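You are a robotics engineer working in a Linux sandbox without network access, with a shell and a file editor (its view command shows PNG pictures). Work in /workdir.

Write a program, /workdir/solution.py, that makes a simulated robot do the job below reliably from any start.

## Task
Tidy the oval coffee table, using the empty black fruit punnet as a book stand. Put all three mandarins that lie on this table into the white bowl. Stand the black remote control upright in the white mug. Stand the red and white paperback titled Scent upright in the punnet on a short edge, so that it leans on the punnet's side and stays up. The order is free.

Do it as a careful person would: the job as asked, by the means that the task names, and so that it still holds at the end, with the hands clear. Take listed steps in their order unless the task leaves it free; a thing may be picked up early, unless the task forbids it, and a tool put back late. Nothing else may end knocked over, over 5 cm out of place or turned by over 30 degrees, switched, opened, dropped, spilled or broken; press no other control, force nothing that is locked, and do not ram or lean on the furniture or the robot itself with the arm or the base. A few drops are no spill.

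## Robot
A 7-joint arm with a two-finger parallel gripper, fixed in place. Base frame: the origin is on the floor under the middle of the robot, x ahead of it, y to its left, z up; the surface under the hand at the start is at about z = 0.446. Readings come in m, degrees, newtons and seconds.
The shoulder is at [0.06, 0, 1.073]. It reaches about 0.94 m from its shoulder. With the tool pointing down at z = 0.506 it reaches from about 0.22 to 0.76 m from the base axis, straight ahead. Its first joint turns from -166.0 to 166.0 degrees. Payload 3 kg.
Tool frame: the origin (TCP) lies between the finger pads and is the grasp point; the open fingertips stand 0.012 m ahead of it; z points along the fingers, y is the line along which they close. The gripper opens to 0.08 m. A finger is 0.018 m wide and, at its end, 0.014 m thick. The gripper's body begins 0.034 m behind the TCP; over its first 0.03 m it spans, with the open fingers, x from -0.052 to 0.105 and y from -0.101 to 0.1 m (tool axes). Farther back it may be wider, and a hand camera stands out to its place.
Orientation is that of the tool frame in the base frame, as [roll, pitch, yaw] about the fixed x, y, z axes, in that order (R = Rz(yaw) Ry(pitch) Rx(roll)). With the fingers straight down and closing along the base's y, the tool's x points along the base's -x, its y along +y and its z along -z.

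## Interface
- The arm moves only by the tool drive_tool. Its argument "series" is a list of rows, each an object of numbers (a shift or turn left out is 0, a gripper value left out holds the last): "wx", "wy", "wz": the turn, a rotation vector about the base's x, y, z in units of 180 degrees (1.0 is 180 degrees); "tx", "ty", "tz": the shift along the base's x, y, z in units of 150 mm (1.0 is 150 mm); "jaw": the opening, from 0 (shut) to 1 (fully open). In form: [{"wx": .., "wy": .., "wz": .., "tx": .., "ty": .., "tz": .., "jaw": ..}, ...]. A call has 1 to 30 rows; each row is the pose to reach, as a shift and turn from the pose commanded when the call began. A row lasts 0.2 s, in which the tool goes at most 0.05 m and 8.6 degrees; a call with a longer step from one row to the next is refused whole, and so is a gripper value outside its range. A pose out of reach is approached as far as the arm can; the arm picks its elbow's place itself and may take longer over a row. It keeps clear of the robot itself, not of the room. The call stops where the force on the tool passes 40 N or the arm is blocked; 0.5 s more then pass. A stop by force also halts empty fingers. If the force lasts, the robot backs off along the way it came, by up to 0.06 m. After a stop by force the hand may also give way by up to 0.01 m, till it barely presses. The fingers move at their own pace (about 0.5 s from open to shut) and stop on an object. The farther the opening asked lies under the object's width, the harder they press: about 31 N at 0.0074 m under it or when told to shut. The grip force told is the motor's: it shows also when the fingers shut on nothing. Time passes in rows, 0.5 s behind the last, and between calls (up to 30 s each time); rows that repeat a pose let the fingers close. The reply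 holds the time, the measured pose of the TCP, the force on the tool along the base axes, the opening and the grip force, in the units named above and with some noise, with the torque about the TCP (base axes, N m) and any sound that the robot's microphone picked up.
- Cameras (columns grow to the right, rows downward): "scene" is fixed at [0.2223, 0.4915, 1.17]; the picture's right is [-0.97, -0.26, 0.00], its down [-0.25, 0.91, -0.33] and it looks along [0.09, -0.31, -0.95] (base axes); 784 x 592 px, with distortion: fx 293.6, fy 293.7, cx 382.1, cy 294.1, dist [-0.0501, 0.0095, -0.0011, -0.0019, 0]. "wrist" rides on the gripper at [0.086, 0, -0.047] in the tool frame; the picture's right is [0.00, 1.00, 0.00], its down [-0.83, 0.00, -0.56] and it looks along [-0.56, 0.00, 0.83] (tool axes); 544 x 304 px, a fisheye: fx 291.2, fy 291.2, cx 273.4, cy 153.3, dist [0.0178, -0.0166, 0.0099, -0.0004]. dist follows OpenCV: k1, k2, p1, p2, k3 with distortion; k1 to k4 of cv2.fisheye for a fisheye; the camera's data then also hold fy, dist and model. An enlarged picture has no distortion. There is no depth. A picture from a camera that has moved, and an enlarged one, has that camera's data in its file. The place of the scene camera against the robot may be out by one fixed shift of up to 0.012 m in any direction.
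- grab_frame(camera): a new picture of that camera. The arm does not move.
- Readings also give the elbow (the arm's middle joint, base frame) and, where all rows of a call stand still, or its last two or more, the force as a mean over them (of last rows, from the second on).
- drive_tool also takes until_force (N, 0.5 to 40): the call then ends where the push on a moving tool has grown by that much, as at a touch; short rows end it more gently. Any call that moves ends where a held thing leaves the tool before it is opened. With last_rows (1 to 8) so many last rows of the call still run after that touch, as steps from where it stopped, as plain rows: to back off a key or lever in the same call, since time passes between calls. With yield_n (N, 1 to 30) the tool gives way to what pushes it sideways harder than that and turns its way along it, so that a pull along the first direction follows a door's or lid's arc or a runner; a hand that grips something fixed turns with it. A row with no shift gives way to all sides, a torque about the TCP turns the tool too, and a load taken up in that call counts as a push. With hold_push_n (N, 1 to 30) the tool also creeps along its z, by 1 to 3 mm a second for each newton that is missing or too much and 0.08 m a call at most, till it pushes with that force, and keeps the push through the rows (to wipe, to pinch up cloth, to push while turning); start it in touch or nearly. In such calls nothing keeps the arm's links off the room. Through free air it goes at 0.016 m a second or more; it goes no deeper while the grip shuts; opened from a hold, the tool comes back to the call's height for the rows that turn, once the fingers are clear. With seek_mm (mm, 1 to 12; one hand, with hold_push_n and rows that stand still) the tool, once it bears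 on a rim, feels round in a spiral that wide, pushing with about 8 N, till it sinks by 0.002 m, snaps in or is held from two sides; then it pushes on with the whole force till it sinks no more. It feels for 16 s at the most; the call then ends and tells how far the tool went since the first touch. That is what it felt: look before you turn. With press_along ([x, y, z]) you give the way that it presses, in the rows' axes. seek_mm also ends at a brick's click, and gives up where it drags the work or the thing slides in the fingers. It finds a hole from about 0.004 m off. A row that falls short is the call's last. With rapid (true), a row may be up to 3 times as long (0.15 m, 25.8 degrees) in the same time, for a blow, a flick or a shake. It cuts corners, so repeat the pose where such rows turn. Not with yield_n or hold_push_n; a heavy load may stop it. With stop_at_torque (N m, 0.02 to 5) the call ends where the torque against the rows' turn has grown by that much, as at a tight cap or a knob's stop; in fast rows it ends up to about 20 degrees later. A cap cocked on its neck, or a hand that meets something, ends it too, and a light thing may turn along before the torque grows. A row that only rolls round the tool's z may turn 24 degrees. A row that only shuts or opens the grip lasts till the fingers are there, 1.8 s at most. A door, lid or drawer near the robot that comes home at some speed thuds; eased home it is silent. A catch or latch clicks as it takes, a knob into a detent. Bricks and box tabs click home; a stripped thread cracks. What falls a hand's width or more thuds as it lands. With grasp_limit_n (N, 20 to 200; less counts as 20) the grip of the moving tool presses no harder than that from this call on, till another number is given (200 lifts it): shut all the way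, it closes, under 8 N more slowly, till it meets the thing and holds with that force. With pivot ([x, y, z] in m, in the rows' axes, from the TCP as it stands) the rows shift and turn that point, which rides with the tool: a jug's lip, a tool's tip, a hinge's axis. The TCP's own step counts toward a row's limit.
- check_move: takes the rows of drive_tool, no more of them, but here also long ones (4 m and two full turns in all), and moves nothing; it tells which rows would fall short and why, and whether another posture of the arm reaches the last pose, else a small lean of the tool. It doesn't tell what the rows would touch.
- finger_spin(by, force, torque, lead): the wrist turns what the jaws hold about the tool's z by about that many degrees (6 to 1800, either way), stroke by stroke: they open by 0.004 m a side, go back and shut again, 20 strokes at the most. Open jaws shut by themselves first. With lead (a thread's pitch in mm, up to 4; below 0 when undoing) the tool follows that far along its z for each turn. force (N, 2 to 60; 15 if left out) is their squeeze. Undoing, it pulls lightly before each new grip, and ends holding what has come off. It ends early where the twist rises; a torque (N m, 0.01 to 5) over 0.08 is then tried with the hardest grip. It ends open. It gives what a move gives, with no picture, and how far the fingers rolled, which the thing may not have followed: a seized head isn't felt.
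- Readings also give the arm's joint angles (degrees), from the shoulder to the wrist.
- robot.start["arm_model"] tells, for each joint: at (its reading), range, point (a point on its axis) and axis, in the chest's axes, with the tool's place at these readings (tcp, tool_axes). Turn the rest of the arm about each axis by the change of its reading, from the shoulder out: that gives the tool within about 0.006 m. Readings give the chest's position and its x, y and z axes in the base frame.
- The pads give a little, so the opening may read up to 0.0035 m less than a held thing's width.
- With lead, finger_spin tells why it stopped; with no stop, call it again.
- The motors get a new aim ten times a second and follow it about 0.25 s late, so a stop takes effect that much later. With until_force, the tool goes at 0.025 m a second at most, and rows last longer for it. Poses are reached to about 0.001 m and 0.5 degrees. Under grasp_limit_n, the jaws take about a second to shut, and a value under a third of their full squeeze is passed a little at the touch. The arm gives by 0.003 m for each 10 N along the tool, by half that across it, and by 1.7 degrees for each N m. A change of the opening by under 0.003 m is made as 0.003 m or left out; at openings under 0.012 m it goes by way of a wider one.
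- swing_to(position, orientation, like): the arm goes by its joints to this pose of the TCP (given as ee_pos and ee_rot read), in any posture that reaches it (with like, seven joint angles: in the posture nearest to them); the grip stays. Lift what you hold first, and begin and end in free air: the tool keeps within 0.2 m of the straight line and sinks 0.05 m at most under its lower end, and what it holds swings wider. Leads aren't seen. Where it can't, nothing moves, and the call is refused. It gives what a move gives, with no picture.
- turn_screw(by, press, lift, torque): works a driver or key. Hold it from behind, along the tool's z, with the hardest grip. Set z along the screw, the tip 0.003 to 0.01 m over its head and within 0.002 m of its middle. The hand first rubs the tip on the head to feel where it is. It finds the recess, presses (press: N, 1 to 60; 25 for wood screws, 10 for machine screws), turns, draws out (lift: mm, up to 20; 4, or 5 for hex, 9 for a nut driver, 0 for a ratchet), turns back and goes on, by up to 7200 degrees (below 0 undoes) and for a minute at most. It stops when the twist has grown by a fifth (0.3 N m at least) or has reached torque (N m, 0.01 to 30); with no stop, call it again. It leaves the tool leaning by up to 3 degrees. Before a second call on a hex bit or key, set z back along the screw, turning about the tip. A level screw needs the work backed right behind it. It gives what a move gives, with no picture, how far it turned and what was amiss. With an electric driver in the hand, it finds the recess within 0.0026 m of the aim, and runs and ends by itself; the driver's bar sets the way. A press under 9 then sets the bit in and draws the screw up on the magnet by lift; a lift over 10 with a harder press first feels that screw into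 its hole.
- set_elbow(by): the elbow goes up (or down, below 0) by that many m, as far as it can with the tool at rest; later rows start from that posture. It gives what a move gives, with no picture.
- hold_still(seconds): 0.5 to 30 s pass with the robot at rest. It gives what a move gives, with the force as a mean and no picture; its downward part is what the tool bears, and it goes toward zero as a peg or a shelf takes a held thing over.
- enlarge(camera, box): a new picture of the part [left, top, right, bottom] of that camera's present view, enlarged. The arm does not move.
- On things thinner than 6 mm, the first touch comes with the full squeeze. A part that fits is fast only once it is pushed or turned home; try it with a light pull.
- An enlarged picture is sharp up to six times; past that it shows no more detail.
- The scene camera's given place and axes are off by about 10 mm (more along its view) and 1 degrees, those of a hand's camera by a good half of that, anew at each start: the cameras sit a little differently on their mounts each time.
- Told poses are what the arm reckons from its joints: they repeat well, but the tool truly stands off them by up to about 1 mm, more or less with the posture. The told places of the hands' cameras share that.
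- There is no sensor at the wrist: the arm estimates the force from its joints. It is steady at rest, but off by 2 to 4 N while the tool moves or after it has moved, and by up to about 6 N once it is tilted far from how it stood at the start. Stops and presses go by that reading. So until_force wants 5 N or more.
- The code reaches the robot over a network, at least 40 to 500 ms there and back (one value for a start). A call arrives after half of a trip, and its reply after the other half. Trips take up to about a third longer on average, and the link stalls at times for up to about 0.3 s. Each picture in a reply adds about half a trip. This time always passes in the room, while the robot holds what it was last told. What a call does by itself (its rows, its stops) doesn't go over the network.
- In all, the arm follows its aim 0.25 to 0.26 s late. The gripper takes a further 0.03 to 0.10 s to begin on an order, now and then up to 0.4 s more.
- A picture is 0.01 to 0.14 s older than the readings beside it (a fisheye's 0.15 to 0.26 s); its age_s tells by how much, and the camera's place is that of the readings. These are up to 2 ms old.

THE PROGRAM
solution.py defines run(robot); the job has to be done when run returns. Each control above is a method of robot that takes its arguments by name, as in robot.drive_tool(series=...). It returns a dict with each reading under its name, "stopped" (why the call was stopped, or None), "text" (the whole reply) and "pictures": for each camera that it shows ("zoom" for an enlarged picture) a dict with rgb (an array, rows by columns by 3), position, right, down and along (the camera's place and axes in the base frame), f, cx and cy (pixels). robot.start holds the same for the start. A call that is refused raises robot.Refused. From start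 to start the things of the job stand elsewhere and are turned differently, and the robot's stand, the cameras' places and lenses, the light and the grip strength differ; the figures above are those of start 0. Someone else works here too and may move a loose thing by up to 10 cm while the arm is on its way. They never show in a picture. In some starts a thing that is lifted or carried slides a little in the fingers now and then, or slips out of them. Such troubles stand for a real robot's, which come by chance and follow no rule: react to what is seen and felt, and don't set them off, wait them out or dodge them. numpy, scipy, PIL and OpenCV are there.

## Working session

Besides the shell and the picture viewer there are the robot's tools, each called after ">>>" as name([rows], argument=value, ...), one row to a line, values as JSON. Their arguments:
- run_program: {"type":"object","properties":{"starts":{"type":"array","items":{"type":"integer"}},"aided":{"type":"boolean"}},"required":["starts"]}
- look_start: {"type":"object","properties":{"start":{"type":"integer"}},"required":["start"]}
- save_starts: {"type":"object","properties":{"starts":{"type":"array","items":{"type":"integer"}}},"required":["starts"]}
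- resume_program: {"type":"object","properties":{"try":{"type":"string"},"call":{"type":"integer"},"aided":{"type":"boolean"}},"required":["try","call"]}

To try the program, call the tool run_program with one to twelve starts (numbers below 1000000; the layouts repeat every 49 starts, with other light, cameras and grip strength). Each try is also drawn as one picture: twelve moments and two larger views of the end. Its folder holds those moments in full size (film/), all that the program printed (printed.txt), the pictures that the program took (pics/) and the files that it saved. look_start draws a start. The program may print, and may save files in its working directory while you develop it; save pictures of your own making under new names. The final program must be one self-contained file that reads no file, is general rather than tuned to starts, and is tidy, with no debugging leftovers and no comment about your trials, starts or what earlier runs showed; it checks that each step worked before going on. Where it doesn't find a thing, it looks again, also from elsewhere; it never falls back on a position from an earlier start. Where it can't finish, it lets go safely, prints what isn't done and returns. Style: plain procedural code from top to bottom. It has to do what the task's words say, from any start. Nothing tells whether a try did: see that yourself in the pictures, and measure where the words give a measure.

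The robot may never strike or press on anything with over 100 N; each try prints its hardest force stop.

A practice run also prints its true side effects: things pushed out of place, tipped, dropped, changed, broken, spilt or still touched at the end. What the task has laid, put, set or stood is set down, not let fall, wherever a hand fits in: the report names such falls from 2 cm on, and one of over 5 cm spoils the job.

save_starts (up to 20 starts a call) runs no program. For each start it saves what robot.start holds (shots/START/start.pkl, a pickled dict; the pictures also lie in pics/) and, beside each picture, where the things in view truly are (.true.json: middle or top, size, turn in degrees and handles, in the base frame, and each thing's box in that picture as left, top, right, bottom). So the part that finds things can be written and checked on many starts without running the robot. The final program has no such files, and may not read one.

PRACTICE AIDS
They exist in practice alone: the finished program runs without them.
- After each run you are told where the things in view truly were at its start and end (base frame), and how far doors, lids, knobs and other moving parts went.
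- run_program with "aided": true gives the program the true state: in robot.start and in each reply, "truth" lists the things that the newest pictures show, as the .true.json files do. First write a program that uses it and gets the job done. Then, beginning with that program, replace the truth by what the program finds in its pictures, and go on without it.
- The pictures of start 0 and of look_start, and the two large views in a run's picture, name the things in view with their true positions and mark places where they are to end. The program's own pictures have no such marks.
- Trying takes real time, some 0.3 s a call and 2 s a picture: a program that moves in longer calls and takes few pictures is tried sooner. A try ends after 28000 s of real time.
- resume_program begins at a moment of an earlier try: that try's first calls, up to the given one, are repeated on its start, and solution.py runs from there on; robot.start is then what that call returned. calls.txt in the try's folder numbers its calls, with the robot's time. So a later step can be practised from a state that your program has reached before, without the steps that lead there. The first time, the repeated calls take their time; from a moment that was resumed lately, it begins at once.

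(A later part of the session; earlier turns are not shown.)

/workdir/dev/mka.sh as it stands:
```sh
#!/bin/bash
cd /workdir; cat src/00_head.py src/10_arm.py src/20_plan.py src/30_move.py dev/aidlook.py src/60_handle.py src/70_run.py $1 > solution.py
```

```bash
cd /workdir; cat src/60_handle.py
```

```text
# ---------------------------------------------------------------- handling, whatever the thing

def outward(job, place):
    return heading(place - job["arm"]["shoulder"])


def close_in(job, name, ways, detail, opening, load=NOTHING, but=()):
    """Go to the first pose of the best of ways(job, name, detail), and fit that way to a look from there."""
    balls = hand_balls(opening, load)
    for _ in range(4):
        plan = choose(job, ways(job, name, detail), balls, obstacles(job, name, *but))
        if not plan:
            return None
        if load is NOTHING and abs(job["opening"] - opening) > 0.002:
            set_jaws(job, opening)
        before = job["things"][name][0]
        if not travel(job, plan["joints"][0], obstacles(job), load) or not look_at(job, name, load):
            return None
        if np.linalg.norm(job["things"][name][0] - before) < 0.015:
            same = [way for way in ways(job, name, detail) if way[2] == plan["note"]]
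            plan = choose(job, same, balls, obstacles(job, name, *but), 0.002, from_here=True)
            if plan:
                return plan
    return None


def ease_to(job, *poses):
    """A slow move that ends at once if the hand meets something."""
    return drive(job, poses, 0.025, until_force=GUARD)


def feel_down(job, pose, reach):
    """Go down from just over the pose till the hand or its load bears on something. False if it doesn't."""
    return ease_to(job, raised(pose, 0.004)) and not drive(job, [raised(pose, -reach)], 0.004, until_force=TOUCH)


def withdraw(job, opening, by=0.07):
    set_jaws(job, opening)
    drive(job, [backed(job["aim"], 0.03)], 0.04) and drive(job, [backed(job["aim"], by - 0.03)])


def holds(job, width):
    return abs(job["opening"] - width) < 0.3 * width


def take(job, poses, width, force):
    """Go along these poses and shut the fingers. If the thing isn't in them then, let go and come back."""
    opening = job["opening"]
    if drive(job, poses[:-1]) and ease_to(job, poses[-1]):
        set_jaws(job, 0, force)
        if holds(job, width):
            return True
    withdraw(job, opening)
    return False


def put_back(job, plan, grasp, width, load):
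    """Lay what the hand still holds where it was taken, along the plan's way from its pose number `grasp` on."""
    if holds(job, width) and travel(job, plan["joints"][-1], obstacles(job), load):
        drive(job, plan["poses"][:grasp:-1], 0.08) and ease_to(job, raised(plan["poses"][grasp], 0.002))
    if holds(job, width):
        withdraw(job, width + 0.03)


# ---------------------------------------------------------------- mandarins and bowl

def loose_mandarins(job):
    bowl = job["things"]["bowl"][0]
    return [name for name, (place, _) in job["things"].items()
            if name.startswith("mandarin") and np.linalg.norm((place - bowl)[:2]) > 0.045]


def upright_hands(job, place):
    """Orientations for the tool over this place: turned every way, and leaning outward for more reach."""
    out = outward(job, place)
    return [(0.01 * tilt, tool_axes(out + np.radians(facing), np.radians(tilt), out))
            for facing in range(0, 360, 15) for tilt in (0, 10, 18, 26, 33)]


def mandarin_ways(job, name, _):
    place = job["things"][name][0]
    ways = []
    for i, (cost, axes) in enumerate(upright_hands(job, place)):
        for short in (0.0, 0.005):
            across = axes[:, 0] * (axes[:, 0] @ unit(outward(job, place)))
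            pose = place + UP * (MANDARIN - 0.001) - axes[:, 2] * 0.004 - across * short, axes
            if lowest_tip(pose, 0.066) > place[2] + 0.003:
                ways.append((cost + 200 * short + abs(axes[2, 1]),
                             [backed(pose, 0.11), backed(pose, 0.04), pose, raised(pose, 0.07)], (i, short)))
    return ways


def bowl_ways(job, name, _):
    """Ways to let a mandarin go just over a free seat by the bowl's wall."""
    bowl = job["things"][name][0]
    inside = [place + UP * MANDARIN for other, (place, _) in job["things"].items()
              if other.startswith("mandarin") and other not in loose_mandarins(job)]
    hands = upright_hands(job, bowl)
    axes = np.array([hand[1] for hand in hands])
    lifts = np.arange(0.002, 0.021, 0.002)
    corners = np.array([(x, side * y, z) for x in (-0.009, 0, 0.009) for side in (-1, 1)
                        for y, z in ((0.025, 0.012), (0.038, 0.012), (0.041, -0.004), (0.046, -0.018))])
    offsets = np.arange(0.016 + 0.005 * len(inside), 0.0345, 0.001)
    ways = []
    for bearing in range(0, 360, 15):
        seats = bowl + unit(np.radians(bearing)) * offsets[:, None] + UP * np.interp(offsets, *BOWL_SEAT)[:, None]
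        seats = [seat for seat in seats if all(np.linalg.norm(seat - other) > 2 * MANDARIN - 0.001 for other in inside)]
        if not seats:
            continue
        tcp = seats[0] + UP * lifts[:, None, None] - axes[:, :, 2] * 0.004
        points = carried(tcp, axes, corners) - bowl
        radius = np.hypot(points[..., 0], points[..., 1])
        clear = (points[..., 2] > BOWL_RIM + 0.002) | (radius < np.interp(points[..., 2], *BOWL_INSIDE)) | (radius > 0.063)
        for other in inside:
            clear &= np.linalg.norm(points + bowl - other, axis=-1) > MANDARIN + 0.001
        clear = clear.all(-1) & (gaps(carried(tcp, axes, HAND), HAND[:, 3], [block(bowl, 0, bowl[2] + BOWL_RIM, 0.06)]) > 0.004)
        for i in np.flatnonzero(clear.any(0)):
            lift = np.argmax(clear[:, i])
            pose = tcp[lift, i], axes[i]
            hover = backed((bowl + UP * 0.05, axes[i]), 0.13)
            ways.append((hands[i][0] + 80 * lifts[lift] + 100 * (seats[0] - bowl)[2],
                         [hover, raised(pose, 0.04), pose], (bearing, i)))
    return ways


def mandarin_to_bowl(job, name):
    load = np.array([(0, 0, 0.004, MANDARIN)])
    inside = [other for other in job["things"] if other.startswith("mandarin") and other not in loose_mandarins(job)]
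    if not choose(job, bowl_ways(job, "bowl", None), hand_balls(0.05), obstacles(job, "bowl", name, *inside)):
        return
    pick = close_in(job, name, mandarin_ways, None, 0.066)
    if not pick or not take(job, pick["poses"][:3], 2 * MANDARIN, 20):
        return
    del job["things"][name]
    plan = drive(job, pick["poses"][3:], 0.08) and close_in(job, "bowl", bowl_ways, None, 0.05, load, inside)
    if plan and drive(job, plan["poses"][:2], 0.1):
        ease_to(job, plan["poses"][2])
        set_jaws(job, job["opening"] + 0.008)
        drive(job, plan["poses"][1:2], 0.04) and drive(job, plan["poses"][:1])
    else:
        put_back(job, pick, 2, 2 * MANDARIN, load)


def hook_ways(job, name, _):
    """Ways to roll a mandarin nearer with the far one of the wide open fingers."""
    place = job["things"][name][0]
    ways = []
    for skew, tilt, side, behind in product((0, -15, 15, -30, 30), (12, 16, 20, 24), (-1, 1), (25, 35, 45, 60, 75)):
        out, angle = outward(job, place) + np.radians(skew), np.radians(behind)
        axes = tool_axes(out + side * np.pi / 2, np.radians(tilt), out)
        edge = place + UP * (MANDARIN - 0.001) + (unit(out) * np.sin(angle) + UP * np.cos(angle)) * (MANDARIN + 0.002)
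        hook = edge - axes[:, 1] * np.sign(axes[:, 1] @ unit(out)) * WIDEST / 2 - axes[:, 2] * 0.012, axes
        room = lowest_tip(hook, WIDEST) - place[2] - 0.003
        end = hook[0] - unit(out) * 0.05 - UP * min(room, 0.012), axes
        path = np.array([place + UP * MANDARIN - unit(out) * back for back in (0.02, 0.04, 0.06)])
        if room > 0 and gaps(path, MANDARIN, obstacles(job, name)) > 0.004:
            ways.append((abs(skew) / 30 - behind / 15, [backed(hook, 0.11), raised(hook, 0.025), hook, end, raised(end, 0.07)],
                         (skew, tilt, side, behind)))
    return ways


def hook_mandarin(job, name):
    plan = close_in(job, name, hook_ways, None, WIDEST)
    if plan:
        if drive(job, plan["poses"][:2]):
            ease_to(job, plan["poses"][2])
            drive(job, plan["poses"][3:4], 0.025, until_force=2 * GUARD)
        drive(job, [raised(job["aim"], 0.07)], 0.08)


def bowl_too_far(job):
    """By how much the bowl has to come nearer for the hand to reach all its seats."""
    bowl = job["things"]["bowl"][0]
    out = outward(job, bowl)
    ways = [(1000 * shift, [(bowl + UP * 0.048 + unit(out) * (0.016 - shift), tool_axes(out + facing, 0.35, out))], shift)
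            for shift in np.arange(0, 0.2, 0.004) for facing in (0, np.pi)]
    plan = choose(job, ways, hand_balls(0.05), [])
    return plan["note"] if plan else 0.0


def pull_ways(job, name, shift):
    """Ways to pinch the bowl's near wall and slide it toward the robot."""
    bowl = job["things"][name][0]
    ways = []
    for course in (0, -20, 20, -40, 40, -55, 55):
        move = -unit(outward(job, bowl) + np.radians(course)) * shift / np.cos(np.radians(course))
        path = bowl + np.linspace(0.2, 1, 5)[:, None] * move + UP * 0.01
        if gaps(path, 0.06, obstacles(job, name)) < 0.003 or beyond_edge(job["table"], path[-1]) > -0.045:
            continue
        for skew, tilt, side, opening in product((0, -20, 20, -40, 40), (12, 17, 22), (-1, 1), (0.024, 0.05, WIDEST)):
            out = outward(job, bowl) + np.radians(skew)
            axes = tool_axes(out + side * np.pi / 2, np.radians(tilt), out)
            wall = bowl - unit(out) * 0.055 + UP * (BOWL_RIM - 0.001)
            astride = wall + axes[:, 1] * np.sign(axes[:, 1] @ unit(out)) * (0.01 - opening / 2), axes
            pinch = wall - unit(out) * (opening / 2 - 0.012), axes
            poses = [backed((bowl - unit(out) * 0.05 + UP * 0.05, axes), 0.11), raised(astride, 0.03), astride, pinch,
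                     (wall + move, axes)]
            ways.append((20 * opening + abs(skew) / 40 + abs(course) / 30 + abs(tilt - 17) / 15, poses,
                         (course, skew, tilt, side, opening)))
    return ways


def pull_bowl(job, shift):
    for opening in (0.024, 0.05, WIDEST):
        plan = close_in(job, "bowl", pull_ways_at, (shift, opening), opening)
        if plan:
            break
    else:
        return
    job.setdefault("bowl home", job["things"]["bowl"][0])
    if drive(job, plan["poses"][:2]) and ease_to(job, plan["poses"][2]):
        steps = [between(*plan["poses"][2:4], share) + (opening + (0.016 - opening) * share,) for share in np.linspace(0, 1, 9)[1:]]
        if drive(job, steps, 0.03):
            set_jaws(job, 0, 20)
            drive(job, plan["poses"][4:], 0.025, until_force=2 * GUARD)
    withdraw(job, 0.022)


def pull_ways_at(job, name, detail):
    return [way for way in pull_ways(job, name, detail[0]) if way[2][-1] == detail[1]]


def push_ways(job, name, home):
    """Ways to push the bowl back to its place with two fingers."""
    bowl = job["things"][name][0]
    course = heading(home - bowl)
    ways = []
    for short, tilt, facing in product((0.004, 0.015, 0.025), (0, 10, 20, 30), (0, np.pi)):
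        axes = tool_axes(course + facing, np.radians(tilt), course)
        behind = UP * 0.05 - unit(course) * (0.061 + 0.005 * (tilt == 0))
        begin, end = (bowl + behind - unit(course) * 0.008, axes), (home + behind - unit(course) * short, axes)
        ways.append((40 * short + abs(tilt - 15) / 20, [backed((bowl + UP * 0.05 - unit(course) * 0.03, axes), 0.13),
                                                       backed(begin, 0.04), begin, end], (short, tilt, facing)))
    return ways


def push_bowl_back(job):
    inside = [other for other in job["things"] if other.startswith("mandarin") and other not in loose_mandarins(job)]
    plan = close_in(job, "bowl", push_ways, job["bowl home"], 0.05, but=inside)
    if plan:
        drive(job, plan["poses"][:2]) and ease_to(job, *plan["poses"][2:])
        drive(job, [(job["aim"][0] + plan["poses"][2][0] - plan["poses"][3][0], job["aim"][1])], 0.04)
        drive(job, [backed(job["aim"], 0.07)])


# ---------------------------------------------------------------- flat things

def lying(name, place, yaw):
    """The frame in the middle of a flat thing that lies here: x toward its head end, z up."""
    return place + UP * HALF[name][2], turn(UP * yaw)


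def standing(name, foot, face, end):
    """Its frame when it stands on this spot with that end up and its front toward that heading."""
    return foot + UP * HALF[name][0], np.stack([UP * end, np.cross(unit(face), UP * end), unit(face)], 1)


def flat_balls(name, grip=(np.zeros(3), np.eye(3))):
    """Balls along the outline of a flat thing, in its own frame or in that of the tool that has this grip on it."""
    half = HALF[name] - 0.008
    xs, ys = np.linspace(-half[0], half[0], 9), np.linspace(-half[1], half[1], int(half[1] / 0.012) + 1)
    points = np.array([(x, y, 0) for x in xs for y in ys if x in xs[[0, -1]] or y in ys[[0, -1]]])
    return np.column_stack([(points - grip[0]) @ grip[1], np.full(len(points), 0.011)])


def flat_paths(job, name, goal):
    """Clear paths of frames on which a flat thing can slide to the goal, each with its cost."""
    place, yaw = job["things"][name]
    share = np.linspace(0, 1, 9)
    early, late = np.minimum(2 * share, 1), np.maximum(2 * share - 1, 0)
    least = wrap(goal[1] - yaw)
    balls, blocks = flat_balls(name), obstacles(job, name)
    paths = []
    for i, (shift, spin) in enumerate(((share, share), (early, late), (late, early))):
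        for j, angle in enumerate((least, least - 2 * np.pi * np.sign(least))[:1 + (abs(least) > 2)]):
            places = place + (goal[0] - place) * shift[:, None] + UP * HALF[name][2]
            axes = turn((yaw + angle * spin)[:, None] * UP)
            gap = gaps(carried(places, axes, balls), balls[:, 3], blocks)
            if gap[1:].min() > min(gap[0], 0.012) - 0.002:
                paths.append((0.1 * i + 0.3 * abs(angle) + 20 * max(0.03 - gap[1:].min(), 0), list(zip(places, axes)), (i, j)))
    return paths


def slide_ways(job, name, goal):
    """Ways to slide the remote, held by its sides, or the book, under two fingertips."""
    ways = []
    turns = (0, np.pi) if name == "remote" else (0, np.pi, np.pi / 2, -np.pi / 2)
    for (cost, frames, path), facing, tilt, along in product(flat_paths(job, name, goal), turns, (0, -20, 20, -35, 35),
                                                             (0, -0.025, 0.025)):
        axes = tool_axes(facing, np.radians(tilt), facing)
        tips = HALF[name][2] if name == "book" else 0.0025 - HALF[name][2]
        grip = np.array([along, 0, tips - lowest_tip((np.zeros(3), axes), 0)]), axes
        poses = [joined(frame, grip) for frame in frames]
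        fingers = np.array([poses[-1][0] + poses[-1][1] @ (0, side * 0.042, 0.012) for side in (-1, 1)])
        if beyond_edge(job["table"], fingers).max() < -0.012:
            hover = backed(joined(frames[0], (np.zeros(3), axes)), 0.2 if name == "book" else 0.15)
            ways.append((cost + abs(tilt) / 35 + 15 * abs(along), [hover, backed(poses[0], 0.035)] + poses,
                         (path, facing, tilt, along)))
    return ways


def slide_for_grasp(job, name, goals, ways, grips, opening):
    """Slide a flat thing to the best of the goals (cost, place, yaw), one where it can be grasped."""
    now = job["things"][name]
    options = []
    for i, (cost, *goal) in enumerate(goals):
        paths = flat_paths(job, name, goal)
        if paths:
            cost += min(path[0] for path in paths) + 3 * np.linalg.norm(goal[0] - now[0])
            there = dict(job, things={**job["things"], name: goal})
            options += [(cost + way[0], way[1], i) for way in ways(there, name, grips)]
    for _ in range(8):
        grasp = choose(job, options, hand_balls(opening), obstacles(job, name), 0.012)
        if not grasp:
            return
        plan = close_in(job, name, slide_ways, goals[grasp["note"]][1:], 0.07)
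        if plan:
            break
        options = [option for option in options if option[2] != grasp["note"]]
    else:
        return
    poses = plan["poses"]
    if name == "remote":
        if take(job, poses[:3], 2 * HALF[name][1], 20):
            drive(job, [raised(pose, 0.001) for pose in poses[2:]], 0.06)
            withdraw(job, 0.06)
    else:
        if drive(job, poses[:2]) and feel_down(job, poses[2], 0.006):
            press = job["pose"][0][2] - poses[2][0][2] - 0.0035
            drive(job, [raised(poses[2], press)], 0.004) and drive(job, [raised(pose, press) for pose in poses[3:]], 0.05)
        drive(job, [raised(job["aim"], 0.012)], 0.02) and drive(job, [raised(job["aim"], 0.06)])


# ---------------------------------------------------------------- remote and mug

def remote_grip(end, pitch):
    """A slanting grip near one end, such that the hand slants the other way once the remote hangs upright."""
    axes = tool_axes(np.pi * (end < 0), np.radians(90 - pitch), np.pi * (end > 0))
    return np.array([end * 0.045, 0, 0.002 - HALF["remote"][2] - lowest_tip((np.zeros(3), axes), 0)]), axes


def mug_ways(job, name, held):
    grip, end = held
    ways = []
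    for face in range(0, 360, 15):
        pose = joined(standing("remote", job["things"][name][0] + UP * MUG_FLOOR, np.radians(face), end), grip)
        ways.append((0, [raised(pose, MUG_RIM + 0.025), raised(pose, 0.05), pose, backed(pose, 0.05)], face))
    return [way for way in ways if gaps(carried(*way[1][2], HAND), HAND[:, 3], obstacles(job)) > 0.005]


def remote_ways(job, name, grips):
    frame = lying(name, *job["things"][name])
    ways = []
    for cost, end, pitch in grips:
        pose = joined(frame, remote_grip(end, pitch))
        ways.append((cost, [backed(raised(pose, 0.06), 0.05), backed(pose, 0.035), pose, raised(pose, 0.06)], (end, pitch)))
    return ways


def remote_to_mug(job):
    grips = []
    for end, pitch in product((1, -1), (42, 48, 55, 63)):
        plan = choose(job, mug_ways(job, "mug", (remote_grip(end, pitch), end)), hand_balls(0.06), obstacles(job, "mug", "remote"))
        if plan:
            grips.append((plan["cost"], end, pitch))
    heads = [grip for grip in grips if grip[1] > 0]
    if not choose(job, remote_ways(job, "remote", heads), hand_balls(0.066), obstacles(job, "remote")):
        place, yaw = job["things"]["remote"]
        spots = [place] + [place + unit(angle) * far for far in (0.04, 0.08, 0.13, 0.19) for angle in ROUND[::16]]
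        goals = [(0, spot, yaw + angle) for spot in spots if beyond_edge(job["table"], spot) < -0.07 for angle in ROUND[::8]]
        calls = job["reply"]
        slide_for_grasp(job, "remote", goals, remote_ways, sorted(heads)[:2], 0.066)
        if job["reply"] is not calls:
            return
        heads = grips
    pick = close_in(job, "remote", remote_ways, heads, 0.066)
    width = 2 * HALF["remote"][1]
    if not pick or not take(job, pick["poses"][:3], width, 200):
        return
    del job["things"]["remote"]
    grip, end = remote_grip(*pick["note"]), pick["note"][0]
    load = flat_balls("remote", grip)
    plan = drive(job, pick["poses"][3:], 0.06) and close_in(job, "mug", mug_ways, (grip, end), width, load)
    if plan and drive(job, plan["poses"][:1]):
        feel_down(job, plan["poses"][2], 0.008)
        if job["pose"][0][2] < plan["poses"][2][0][2] + 0.03:
            return withdraw(job, 0.064, 0.09)
        drive(job, plan["poses"][:1], 0.06)
    put_back(job, pick, 2, width, load)


# ---------------------------------------------------------------- book and punnet

def book_grip(end, side, skew):
    """A grip on the covers in the middle of one short edge, the fingers pointing along the book but for the skew."""
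    ahead = np.pi * (end > 0) + np.radians(skew)
    return np.array([end * (HALF["book"][0] - 0.018), 0, 0]), tool_axes(ahead + side * np.pi / 2, np.pi / 2, ahead)


def punnet_ways(job, name, held):
    grip, end = held
    place, yaw = job["things"][name]
    ways = []
    for wall, front in product((-np.pi / 2, np.pi / 2), (0, np.pi)):
        side = unit(yaw + wall)
        foot = place + UP * PUNNET_FLOOR + side * BOOK_FOOT
        pose = joined(standing("book", foot, yaw + wall + front, end), grip)
        leaning = swung(pose, foot + side * HALF["book"][2], np.cross(UP, side) * BOOK_LEAN)
        ways.append((0.3 * (front == 0) + 0.2 * beyond_edge(job["table"], foot + side * 0.2) / 0.1,
                     [raised(pose, PUNNET_RIM + 0.025), raised(pose, 0.05), pose, leaning, backed(leaning, 0.07)], (wall, front)))
    return ways


def scoop_ways(job, name, grips):
    """Ways to get a finger under the end that overhangs, raise the book on its far edge and stand it up."""
    place, yaw = job["things"][name]
    ways = []
    for (cost, end, side, skew), pitch in product(grips, (20, 28, 36)):
        out = unit(yaw) * end
        near, far, hinge = place + out * HALF[name][0], place - out * HALF[name][0], np.cross(out, UP)
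        if not OVERHANG - 0.012 < beyond_edge(job["table"], near) < OVERHANG + 0.02:
            continue
        flat = joined(lying(name, place, yaw), book_grip(end, side, skew))
        held = swung(flat, far, hinge * np.radians(pitch))
        over = turn(hinge * np.radians(pitch)) @ UP
        under = backed((swung(flat, near, hinge * np.radians(pitch))[0] + over * 0.015, held[1]), 0)
        lifts = [raised(swung(flat, far, hinge * np.radians(angle)), 0.012) for angle in np.linspace(pitch, 90, 5)]
        back = under[0] + out * 0.045, under[1]
        ways.append((cost + (pitch - 20) / 30, [back, back, under, held] + lifts + [raised(lifts[-1], 0.05)],
                     (end, side, skew, pitch)))
    return ways


def book_to_punnet(job):
    grips = []
    for end, side, skew in product((1, -1), (1, -1), (0, -12, 12)):
        plan = choose(job, punnet_ways(job, "punnet", (book_grip(end, side, skew), end)), hand_balls(0.05),
                      obstacles(job, "punnet", "box", "book"))
        if plan:
            grips.append((plan["cost"] + abs(skew) / 8 + 2.5 * (end < 0), end, side, skew))
    grips = [grip for grip in grips if grip[0] - 2.5 * (grip[1] < 0) < min(grips)[0] + 1]
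    if not choose(job, scoop_ways(job, "book", grips), hand_balls(0.055), obstacles(job, "book")):
        goals = [(abs(askew) * 2, point + unit(out + askew) * (OVERHANG / np.cos(askew) - HALF["book"][0]), out + askew + flip)
                 for point, out in zip(*edge_points(job["table"])) if np.cos(out - outward(job, point)) < 0.1
                 for askew in (0, -0.25, 0.25) for flip in (0, np.pi)]
        return slide_for_grasp(job, "book", goals, scoop_ways, grips, 0.055)
    pick = close_in(job, "book", scoop_ways, grips, 0.055)
    if not pick:
        return
    poses, width = pick["poses"], 2 * HALF["book"][2]
    steps = [between(*poses[2:4], share) + (0.055 - 0.033 * share,) for share in np.linspace(0, 1, 13)[1:]]
    if drive(job, poses[:2]) and ease_to(job, poses[2]) and drive(job, steps, 0.04):
        set_jaws(job, 0, 200)
    if not holds(job, width):
        drive(job, [poses[2] + (0.055,), poses[1]], 0.04)
        return
    del job["things"]["book"]
    grip, end = book_grip(*pick["note"][:3]), pick["note"][0]
    load = flat_balls("book", grip)
    plan = drive(job, poses[4:], 0.1) and close_in(job, "punnet", punnet_ways, (grip, end), width, load, ["box"])
    if plan and drive(job, plan["poses"][:1]):
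        feel_down(job, plan["poses"][2], 0.012)
        higher = job["pose"][0][2] - plan["poses"][2][0][2]
        if higher < 0.025:
            drive(job, [raised(plan["poses"][3], higher)], 0.03)
            for opening in (0.021, 0.028):
                set_jaws(job, opening)
            return withdraw(job, 0.05)
        drive(job, plan["poses"][:1], 0.06)
    put_back(job, pick, 3, width, load)
```

```bash
cd /workdir; cat src/70_run.py dev/aidlook.py dev/dry.py
```

```text
# ---------------------------------------------------------------- the job

def next_steps(job):
    """What is still to do, in the order in which it is best tried."""
    things, loose = job["things"], loose_mandarins(job)
    steps = []
    shift = bowl_too_far(job) if loose else 0
    if shift and len(loose) == 3:
        steps.append((pull_bowl, shift + 0.004))
    else:
        loose.sort(key=lambda name: np.linalg.norm(things[name][0] - things["bowl"][0]))
        steps += [(mandarin_to_bowl, name) for name in loose]
    steps += [(hook_mandarin, name) for name in loose
              if not choose(job, mandarin_ways(job, name, None), hand_balls(0.066), obstacles(job, name))]
    if not loose and np.linalg.norm(job.get("bowl home", things["bowl"][0]) - things["bowl"][0]) > 0.03:
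        steps.append((push_bowl_back,))
    steps += [(step,) for name, step in (("remote", remote_to_mug), ("book", book_to_punnet)) if name in things]
    return steps


def run(robot):
    job = dict(robot=robot, arm=build_arm(robot.start), things={})
    note_reply(job, robot.start)
    first_survey(job)
    for _ in range(25):
        steps = next_steps(job)
        before = job["reply"]
        for step, *details in steps:
            print("STEP", step.__name__, details, job["reply"]["time"])
            step(job, *details)
            if job["reply"] is not before:
                break
        else:
            break
        survey(job)
    print("LEFT", [step[0].__name__ for step in next_steps(job)], loose_mandarins(job))


import pickle
np.set_printoptions(precision=3,suppress=True,linewidth=170)
OUTLINE=np.array([1.0, 1.0, 1.0, 1.0, 1.0, 1.0, 1.0, 1.0, 1.0, 1.0, 0.999, 0.998, 0.997, 0.996, 0.996, 0.997, 0.997, 0.997, 0.997, 0.998, 0.999, 1.001, 1.003, 1.006, 1.008, 1.009, 1.007, 1.004, 1.0, 0.996, 0.993, 0.991, 0.99, 0.989, 0.989, 0.988, 0.987, 0.986, 0.985, 0.983, 0.98, 0.978, 0.977, 0.977, 0.976, 0.976, 0.976, 0.975, 0.975, 0.976, 0.976, 0.977, 0.977, 0.978, 0.979, 0.981, 0.984, 0.988, 0.993, 0.997, 0.999, 1.0, 1.0, 1.0, 1.0, 1.0, 1.0, 1.0, 1.0, 1.0, 1.0, 1.0, 1.0, 1.0, 1.0, 1.0, 1.0, 1.0, 1.0, 1.0, 1.0, 1.001, 1.003, 1.009, 1.021, 1.036, 1.047, 1.05, 1.048, 1.043, 1.038, 1.033, 1.029, 1.026, 1.024, 1.02, 1.016, 1.009, 1.002, 0.995, 0.989, 0.982, 0.976, 0.971, 0.968, 0.967, 0.968, 0.97, 0.973, 0.977, 0.981, 0.985, 0.99, 0.994, 0.998, 1.003, 1.007, 1.012, 1.017, 1.022, 1.027, 1.032, 1.037, 1.042, 1.046, 1.049, 1.051, 1.052, 1.051, 1.049, 1.046, 1.043, 1.039, 1.036, 1.034, 1.031, 1.027, 1.02, 1.011, 1.005, 1.001, 1.0, 1.0, 1.0])
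LOG=[]
_note=note_reply
def note_reply(job,reply,aim=None):
    if reply['stopped'] and 'as much as was asked' not in reply['stopped']: print('  STOP',reply['time'],reply['ee_pos'],reply['stopped'][:110])
    return _note(job,reply,aim)
def view_pose(target,distance,facing,lean):
    axes=tool_axes(facing,lean-np.radians(34),facing); along=unit(facing)*np.sin(lean)-UP*np.cos(lean)
    return target-along*distance-axes@np.array([0.086,0,-0.047]),axes
def shot(job,tag,load=NOTHING):
    note_reply(job,job['robot'].hold_still(seconds=0.5),job['aim'])
    r=job['robot'].enlarge(camera='wrist',box=[0,0,544,304]) if len(load)>1 else job['robot'].grab_frame(camera='wrist')
    T=[x for x in r['truth'] if 'button' not in x['name']]
    LOG.append(dict(tag=tag,pic=list(r['pictures'].values())[-1],pose=job['pose'],opening=job['opening'],truth=T,load=load,time=job['reply']['time'],things=dict(job['things'])))
    if not hasattr(job['robot'],'T'): pickle.dump(LOG,open('log.pkl','wb'))
    return T
def set_things(job,T):
    th=job['things']; z=job['table']['place'][2]
    for x in T:
        n=x['name']; c=np.array(x['centre']); y=np.radians(x['yaw']); foot=np.array([c[0],c[1],z])
        if n=='rice bowl': th['bowl']=foot,y
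        if n=='mug': th['mug']=foot-unit(y)*0.0155,y
        if n=='fruit punnet': th['punnet']=foot+UP*CAKE_BOX,y
        if n=='television remote' and job.get('held')!='remote':
            th.pop('remote',0); th.pop('upright remote',0)
            if x['tilt']<20 or x['tilt']>160: th['remote']=foot,y+np.pi/2
            else: th['upright remote']=th['mug'] if 'mug' in th else (foot,0)
        if n=='paperback' and job.get('held')!='book':
            th.pop('book',0); th.pop('upright book',0)
            if x['tilt']<20 or x['tilt']>160: th['book']=foot,y+np.pi
            else: th['upright book']=foot+UP*CAKE_BOX,th['punnet'][1]
def first_survey(job):
    T=job['robot'].start['truth']; p=[x for x in T if x['name']=='fruit punnet'][0]; c=np.array(p['centre']); z=c[2]-0.086; a=np.radians(p['yaw']+71)
    f=lambda u,v: np.array([c[0],c[1],z])+unit(a)*u+unit(a+np.pi/2)*v
    real=dict(place=f(0.495,0.038),yaw=a+0.08,half=np.array([0.585,0.29]),bulge=OUTLINE); S=job['arm']['shoulder']
    LOG.append(dict(tag='start',pic=job['robot'].start['pictures']['wrist'],scene=job['robot'].start['pictures']['scene'],table=real,truth=T,pose=job['pose'],opening=job['opening'],load=NOTHING,time=0))
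    drive(job,[raised(job['aim'],0.98-job['pose'][0][2])],0.2); az=outward(job,job['pose'][0])
    job['table']=dict(place=UP*0.9,yaw=0,half=np.array([2.,2.]),bulge=OUTLINE)
    for d,fc in ((-30,0),(-10,-60),(10,60),(30,0)):
        b=choose(job,[(0,[view_pose(np.array([S[0],S[1],0.45])+unit(az+np.radians(d))*0.56,0.63,az+np.radians(d+fc),np.radians(15))],0)],hand_balls(0.08),[])
        if b and travel(job,b['joints'][0],[]): shot(job,'rough')
    job['far']=real
    overview(job,(0.38,0.12,-0.14,-0.4),'first')
    job['table']=real
    job['things'].update(box=(f(0.021,-0.031),np.radians(p['yaw']+4)),bottle=(f(0.68,0.175),0),vase=(f(0.82,0.02),0),tulips=(f(0.83,0.045),0))
    set_things(job,T); update(job,T)
def overview(job,us,tag):
    t=job['far']; T={}
    for u in us:
        target=t['place']+unit(t['yaw'])*u+unit(t['yaw']+np.pi/2)*0.04
        b=choose(job,[(k,[view_pose(target,0.62,t['yaw']+np.pi/2,np.radians(8+8*k))],0) for k in range(3)],hand_balls(0.08),obstacles(job),0.03)
        if b and travel(job,b['joints'][0],obstacles(job)): T.update({(x['name'],tuple(np.round(x['centre'],2))):x for x in shot(job,tag)})
        else: print('  no overview',u,bool(b))
    return list(T.values())
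def update(job,T):
    th=job['things']
    for n in [n for n in th if n.startswith('mandarin')]: del th[n]
    for i,x in enumerate([x for x in T if x['name']=='mandarin']): th['mandarin %d'%i]=np.array(x['centre'])-UP*0.0205,0.0
def survey(job):
    if abs(job['opening']-0.08)>0.002: set_jaws(job,0.08)
    us=(0.1,-0.25) if (job['pose'][0]-job['table']['place'])@unit(job['table']['yaw'])>-0.07 else (-0.25,0.1)
    T=overview(job,us,'over'); set_things(job,T); update(job,T); th=job['things']; z=job['table']['place'][2]
    print('   state',{n[-1]:((th[n][0]-th['bowl'][0]+UP*0.0205)*1000).round().astype(int).tolist() for n in th if n.startswith('mand')},[(x['name'][-6:],x['centre'][:2],x['yaw'],x['tilt']) for x in T if x['name'] in('television remote','paperback','rice bowl')])
def look_at(job,name,load=NOTHING):
    T=shot(job,name,load); th=job['things']
    if name.startswith('mandarin'):
        M=[np.array(x['centre'])-UP*0.0205 for x in T if x['name']=='mandarin']
        if not M: return False
        th[name]=min(M,key=lambda p:np.linalg.norm(p-th[name][0])),0.0; return True
    full=dict(bowl='rice bowl',mug='mug',remote='television remote',book='paperback',punnet='fruit punnet')[name]
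    if load is not NOTHING:
        for x in T:
            q=(np.array(x['centre'])-job['pose'][0])@job['pose'][1]
            if x['name'] in('mandarin','television remote','paperback') and np.linalg.norm(q)<0.1: print('   in hand',x['name'],(q*1000).round(),x['tilt'],x['foot_top_z'],job['opening'])
    X=[x for x in T if x['name']==full]; set_things(job,X)
    if not X: print('  not in view',name)
    return name in th
# kinematic stand-in for the robot with crude attach rules
import sys,runpy,time,io,contextlib,traceback; sys.path.insert(0,'/workdir/dev')
from common import *
from scipy.spatial.transform import Rotation as Rot
M=runpy.run_path('/workdir/solution.py'); UP=M['UP']; turn=M['turn']; unit=M['unit']
class Dry:
    class Refused(Exception): pass
    def __init__(s,n):
        d,T=load(n); T=[x for x in T if x['name'] in('mandarin','rice bowl','mug','television remote','paperback','fruit punnet')]
        s.T=[dict(name=x['name'],p=np.array(x['centre']),R=turn(UP*np.radians(x['yaw']))) for x in T]; s.z=get(T,'fruit punnet')[0]['centre'][2]-0.086
        s.arm=M['build_arm'](d); s.arm['range']=np.radians(d['arm_model']['range']); s.q=np.radians([d['joint angles']]); s.o=0.08; s.held=None; s.t=0; s.d=d; s.aim=s.pose(); s.start=s.rep(); s.bad=0
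    def pose(s): p,R=M['forward'](s.arm,s.q)[:2]; return p[0],R[0]
    def rep(s,stop=None):
        p,R=s.pose(); T=[dict(name=x['name'],centre=x['p'].round(3).tolist(),yaw=round(np.degrees(np.arctan2(x['R'][1,0],x['R'][0,0]))),tilt=round(np.degrees(np.arccos(np.clip(x['R'][2,2],-1,1)))),foot_top_z=0) for x in s.T]
        return dict(s.d,truth=T,time=round(s.t),stopped=stop,ee_pos=p.round(4).tolist(),ee_rot=Rot.from_matrix(R).as_euler('xyz',True).tolist(),opening=s.o,**{'joint angles':np.degrees(s.q[0]).tolist()})
    def follow(s):
        if s.held: x,g,w=s.held; x['p'],x['R']=M['joined'](s.pose(),g)
    def attach(s,x,w): p,R=s.pose(); s.held=x,((x['p']-p)@R,R.T@x['R']),w
    def swing_to(s,position,orientation,like): s.q=np.radians([like]); s.follow(); s.t+=1.7; s.aim=s.pose(); return s.rep()
    def drive_tool(s,series,until_force=None,**k):
        p0,R0=s.aim; s.t+=0.5+0.2*len(series); X=lambda n:[x for x in s.T if x['name']==n]
        for r in series:
            g=lambda *a:np.array([r.get(x,0) for x in a]); old=s.pose(); s.aim=p0+g('tx','ty','tz')*0.15,turn(g('wx','wy','wz')*np.pi)@R0
            s.q,e=M['inverse'](s.arm,s.q,*s.aim,10); p,R=s.pose(); s.follow()
            if e[0]>0.003: print('  SHORT',e); s.aim=s.pose(); return s.rep('short')
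            want=r.get('jaw',-1)*0.08; bk=X('paperback')[0]; bw=X('rice bowl')[0]
            if s.held and s.held[2]==0:
                bk['p'][2]=s.z+0.008
                if M['lowest_tip']((p,R),s.o)>s.z+0.018: s.held=None
            if want>=0:
                if s.held and s.held[2] and want>s.held[2]:
                    x=s.held[0]; s.held=None
                    if x['name']=='mandarin': off=np.linalg.norm((x['p']-bw['p'])[:2]); z=s.z+(np.interp(off,*M['BOWL_SEAT']) if off<0.04 else 0.0205); print('   fall',round((x['p'][2]-z)*1000)); x['p'][2]=z; x['in']=off<0.04
                if not s.held and want==0:
                    for x in s.T:
                        d=np.linalg.norm(x['p']-p); n=x['name']
                        if n=='mandarin' and d<0.012: s.attach(x,0.043)
                        if n=='television remote' and d<0.05 and abs((x['p']-p)@R[:,1])<0.005: s.attach(x,0.044)
                        if n=='rice bowl' and d<0.075 and not s.held: s.attach(x,0.003)
                        if n=='paperback' and d<0.1 and abs(R[2,1])>0.6:
                            e=np.sign((p-x['p'])@x['R'][:,0]); n_=x['R'][:,0]*e; x['p'],x['R']=M['swung']((x['p'],x['R']),x['p']-n_*0.0935-UP*0.008,np.cross(n_,UP)*np.arccos(abs(R[2,1]))); s.attach(x,0.016)
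                s.o=max(want,s.held[2] if s.held else 0)
            if until_force==M['TOUCH']:
                if not s.held and M['lowest_tip']((p,R),s.o)<s.z+0.016: s.attach(bk,0); s.aim=s.pose(); return s.rep('as much as was asked')
                if s.held and s.held[0]['p'][2]<s.z+(0.0905 if s.held[2]>0.03 else 0.1395): s.aim=s.pose(); return s.rep('as much as was asked')
            if not s.held and s.o>0.079 and until_force==16:
                for x in X('mandarin'):
                    if np.linalg.norm(x['p']-p)<0.06: x['p'][:2]+=(p-old[0])[:2]*0.7
            if not s.held and abs(s.o-0.05)<1e-4 and p[2]<s.z+0.055 and 0.04<np.linalg.norm((bw['p']-p)[:2])<0.061:
                for x in [bw]+[x for x in X('mandarin') if x.get('in')]: x['p'][:2]+=(p-old[0])[:2]
        return s.rep()
    def grab_frame(s,**k): return s.rep()
    enlarge=hold_still=grab_frame
if __name__=='__main__':
    quiet=sys.argv[1]=='-q'
    for n in sys.argv[1+quiet:]:
        t=time.time(); b=io.StringIO(); r=Dry(int(n))
        with contextlib.redirect_stdout(b if quiet else sys.stdout):
            try: M['run'](r)
            except Exception as e: print('EXC',traceback.format_exc()[-600:])
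        L=b.getvalue().splitlines()
        print(n,'%.0fs'%(time.time()-t),'T%d'%r.t,' '.join(l.split()[1][:4]+l.split()[1][-1] if l.startswith('STEP') else l.split()[1] if 'fall' in l else l.strip() for l in L if not l.startswith(('   state','   in hand'))),flush=True)
```

```bash
cd /workdir; bash dev/mka.sh; cd /tmp; export OMP_NUM_THREADS=1 OPENBLAS_NUM_THREADS=1; (timeout 560 python /workdir/dev/dry.py -q $(seq 0 2 48) > /tmp/d0.txt 2>&1 &) ; timeout 560 python /workdir/dev/dry.py -q $(seq 1 2 47) > /tmp/d1.txt 2>&1; sleep 10; cat /tmp/d0.txt /tmp/d1.txt | sort -n | cut -c1-260
```

```text
0 14s T276 pulll mandl mandl 16 mandl mandl 10 mandl hookn mandl 8 pushk remog bookt bookt LEFT [] []
1 24s T693 pulll mandl mandl 16 mandl mandl 10 mandl hookn mandl 10 pushk remog bookt bookt bookt bookt bookt bookt bookt bookt bookt bookt bookt bookt bookt bookt bookt bookt bookt bookt LEFT ['book_to_punnet'] []
2 16s T246 pulll mandl 16 mandl 15 mandl 4 remog remog bookt bookt LEFT [] []
3 17s T286 mandl 12 mandl mandl 25 mandl hookn mandl hookn mandl 6 remog remog bookt bookt LEFT [] []
4 26s T571 pulll pulll pulll pulll pulll pulll pulll pulll pulll pulll pulll pulll pulll pulll pulll pulll pulll pulll pulll pulll pulll pulll pulll pulll pulll LEFT ['pull_bowl', 'hook_mandarin', 'remote_to_mug', 'book_to_punnet'] ['mandarin 0', 'mandarin 1',
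5 36s T786 pulll mandl 14 mandl 11 mandl 7 pushk remog remog bookt bookt bookt bookt bookt bookt bookt bookt bookt bookt bookt bookt bookt bookt bookt bookt bookt bookt LEFT ['book_to_punnet'] []
6 16s T282 pulll mandl 14 mandl 7 mandl 13 pushk remog remog bookt bookt LEFT [] []
7 12s T251 pulll mandl 14 mandl 5 mandl 7 pushk remog bookt bookt LEFT [] []
8 13s T231 no overview 0.38 False mandl mandl 16 mandl mandl 14 mandl hookn mandl 9 remog bookt bookt LEFT [] []
9 29s T569 pulll pulll pulll pulll pulll pulll pulll pulll pulll pulll pulll pulll pulll pulll pulll pulll pulll pulll pulll pulll pulll pulll pulll pulll pulll LEFT ['pull_bowl', 'remote_to_mug', 'book_to_punnet'] ['mandarin 0', 'mandarin 1', 'mandarin 2']
10 14s T281 mandl mandl 14 mandl mandl 14 mandl hookn mandl 3 remog bookt SHORT [0.005] STOP 201 [0.3063, 0.3582, 0.4735] short bookt bookt LEFT [] []
11 16s T274 pulll mandl 14 mandl 12 mandl 8 pushk remog remog bookt bookt LEFT [] []
12 12s T259 pulll mandl 16 mandl 10 mandl 8 pushk remog bookt bookt LEFT [] []
13 18s T293 pulll pulll mandl 16 mandl 10 mandl 10 pushk remog remog bookt bookt LEFT [] []
14 14s T268 mandl 16 mandl mandl 12 mandl hookn mandl 11 remog remog bookt bookt LEFT [] []
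15 13s T230 mandl 14 mandl 10 mandl 18 remog remog bookt bookt LEFT [] []
16 13s T256 pulll mandl 14 mandl 7 mandl 7 pushk remog bookt bookt LEFT [] []
17 25s T700 mandl mandl 14 mandl mandl 6 mandl hookn mandl 6 remog remog bookt bookt bookt bookt bookt bookt bookt bookt bookt bookt bookt bookt bookt bookt bookt bookt bookt bookt bookt LEFT ['book_to_punnet'] []
18 35s T716 pulll mandl 14 mandl 19 mandl 10 pushk remog pushk bookt pushk bookt pushk bookt pushk bookt pushk bookt pushk bookt pushk bookt pushk bookt pushk bookt pushk bookt pushk bookt pushk bookt pushk bookt pushk bookt pushk bookt pushk bookt pushk bookt
19 16s T305 pulll pulll mandl 14 mandl 12 mandl 13 pushk remog remog bookt bookt LEFT [] []
20 172s T849 pulll mandl 14 mandl 12 mandl 4 pushk remog bookt remog bookt remog bookt remog bookt remog bookt remog bookt remog bookt remog bookt remog bookt remog bookt remog bookt remog bookt remog bookt remog bookt remog bookt remog bookt remog bookt remog
21 34s T766 pulll mandl 14 mandl 6 mandl 6 pushk remog bookt bookt bookt bookt bookt bookt bookt bookt bookt bookt bookt bookt bookt bookt bookt bookt bookt bookt bookt LEFT ['book_to_punnet'] []
22 15s T255 pulll mandl 14 mandl 10 mandl 3 remog remog bookt bookt LEFT [] []
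23 37s T801 pulll mandl 16 mandl 5 mandl 10 pushk remog bookt bookt bookt bookt bookt bookt bookt bookt bookt bookt bookt bookt bookt bookt bookt bookt bookt bookt bookt LEFT ['book_to_punnet'] []
24 17s T213 mandl 14 mandl mandl 6 mandl hookn remog mandl hookn remog mandl hookn bookt mandl hookn bookt mandl hookn LEFT ['mandarin_to_bowl', 'hook_mandarin'] ['mandarin 0']
25 11s T252 pulll mandl 14 mandl 14 mandl 9 pushk remog pushk bookt pushk bookt pushk LEFT ['push_bowl_back'] []
26 14s T201 mandl mandl 14 mandl mandl 12 mandl hookn remog mandl hookn bookt mandl hookn bookt mandl hookn LEFT ['mandarin_to_bowl', 'hook_mandarin'] ['mandarin 1']
27 14s T244 mandl mandl 14 mandl mandl 10 mandl hookn mandl hookn mandl 6 remog bookt bookt LEFT [] []
28 33s T565 pulll pulll pulll pulll pulll pulll pulll pulll pulll pulll pulll pulll pulll pulll pulll pulll pulll pulll pulll pulll pulll pulll pulll pulll pulll LEFT ['pull_bowl', 'remote_to_mug', 'book_to_punnet'] ['mandarin 0', 'mandarin 1', 'mandarin 2']
29 16s T276 pulll mandl 16 mandl 10 mandl 10 remog remog bookt bookt LEFT [] []
30 11s T227 pulll mandl 16 mandl 12 mandl 13 remog bookt bookt LEFT [] []
31 14s T247 mandl 14 mandl 10 mandl 8 remog remog bookt bookt LEFT [] []
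32 13s T300 pulll pulll mandl 14 mandl 13 mandl hookn mandl 6 pushk remog bookt bookt LEFT [] []
33 11s T179 mandl mandl 16 mandl mandl 8 mandl hookn remog mandl hookn bookt mandl hookn bookt mandl hookn LEFT ['mandarin_to_bowl', 'hook_mandarin'] ['mandarin 0']
34 48s T792 pulll mandl 14 mandl 6 mandl 8 pushk remog remog bookt bookt bookt bookt bookt bookt bookt bookt bookt bookt bookt bookt bookt bookt bookt bookt bookt bookt LEFT ['book_to_punnet'] []
35 13s T258 pulll mandl 14 mandl 11 mandl 10 pushk remog bookt bookt LEFT [] []
37 12s T217 mandl 14 mandl 14 mandl 4 remog bookt bookt LEFT [] []
39 33s T780 pulll mandl 16 mandl mandl 11 mandl hookn mandl 8 pushk remog bookt bookt bookt bookt bookt bookt bookt bookt bookt bookt bookt bookt bookt bookt bookt bookt bookt bookt LEFT ['book_to_punnet'] []
41 11s T188 mandl 14 mandl mandl 16 mandl hookn remog mandl hookn bookt mandl hookn bookt mandl hookn LEFT ['mandarin_to_bowl', 'hook_mandarin'] ['mandarin 1']
43 34s T789 pulll pulll mandl 14 mandl 11 mandl 5 pushk remog bookt bookt bookt bookt bookt bookt bookt bookt bookt bookt bookt bookt bookt bookt bookt bookt bookt bookt LEFT ['book_to_punnet'] []
45 12s T258 pulll mandl 14 mandl 13 mandl 8 pushk remog bookt bookt LEFT [] []
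47 38s T565 pulll hookn pulll hookn pulll remog pulll pulll pulll pulll pulll pulll pulll pulll pulll pulll pulll pulll pulll pulll pulll pulll pulll pulll pulll pulll pulll pulll LEFT ['pull_bowl', 'book_to_punnet'] ['mandarin 0', 'mandarin 1', 'mandarin 2']
```

>>> run_program(starts=[12], aided=true)

```text
start 12: the program crashed; ended at 32 s after 27 calls; force stops 0; side effects: none; picture: runs/016_start12/film.png
truly, at the start (base frame, m): mandarin middle [0.573, 0.161, 0.47], turned 104.0 degrees; rice bowl middle [0.736, 0.327, 0.478], turned 33.0 degrees; mandarin middle [0.687, 0.197, 0.47], turned 163.0 degrees; television remote middle [0.48, 0.27, 0.459], turned 6.0 degrees; mug middle [0.594, 0.439, 0.496], turned 79.0 degrees; paperback middle [0.57, -0.035, 0.458], turned 32.0 degrees; fruit punnet middle [0.274, 0.515, 0.536], turned -123.0 degrees; mandarin middle [0.298, 0.205, 0.47], turned -166.0 degrees; bottle cap middle [0.828, 0.083, 0.759], turned 11.0 degrees; remote volume down button middle [0.469, 0.273, 0.469], slid to -0.0 (shut 0.0, open 0.002); remote channel down button middle [0.491, 0.276, 0.469], slid to -0.0 (shut 0.0, open 0.002); remote volume up button middle [0.466, 0.297, 0.469], slid to -0.0 (shut 0.0, open 0.002); remote channel up button middle [0.488, 0.299, 0.469], slid to -0.0 (shut 0.0, open 0.002)
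truly, at the end (base frame, m): mandarin middle [0.573, 0.161, 0.47], turned 104.0 degrees; rice bowl middle [0.736, 0.327, 0.478], turned 33.0 degrees; mandarin middle [0.687, 0.197, 0.47], turned 163.0 degrees; television remote middle [0.48, 0.27, 0.459], turned 6.0 degrees; mug middle [0.594, 0.439, 0.496], turned 79.0 degrees; paperback middle [0.57, -0.035, 0.458], turned 32.0 degrees; fruit punnet middle [0.274, 0.515, 0.536], turned -123.0 degrees; mandarin middle [0.298, 0.205, 0.47], turned -166.0 degrees
truly, parts that move: remote volume down button slides from 0 (shut) to 2 (open) mm: -0 at the start, -0 to -0 on the way, -0 at the end; remote channel down button slides from 0 (shut) to 2 (open) mm: -0 at the start, -0 to -0 on the way, -0 at the end; remote volume up button slides from 0 (shut) to 2 (open) mm: -0 at the start, -0 to -0 on the way, -0 at the end; remote channel up button slides from 0 (shut) to 2 (open) mm: -0 at the start, -0 to -0 on the way, -0 at the end
Traceback (most recent call last):
  File "solution.py", line 992, in run
    first_survey(job)
    ~~~~~~~~~~~~^^^^^
  File "solution.py", line 463, in first_survey
    set_things(job,T); update(job,T)
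    ~~~~~~~~~~^^^^^^^
  File "solution.py", line 437, in set_things
    n=x['name']; c=np.array(x['centre']); y=np.radians(x['yaw']); foot=np.array([c[0],c[1],z])
                                                       ~^^^^^^^
KeyError: 'yaw'
```

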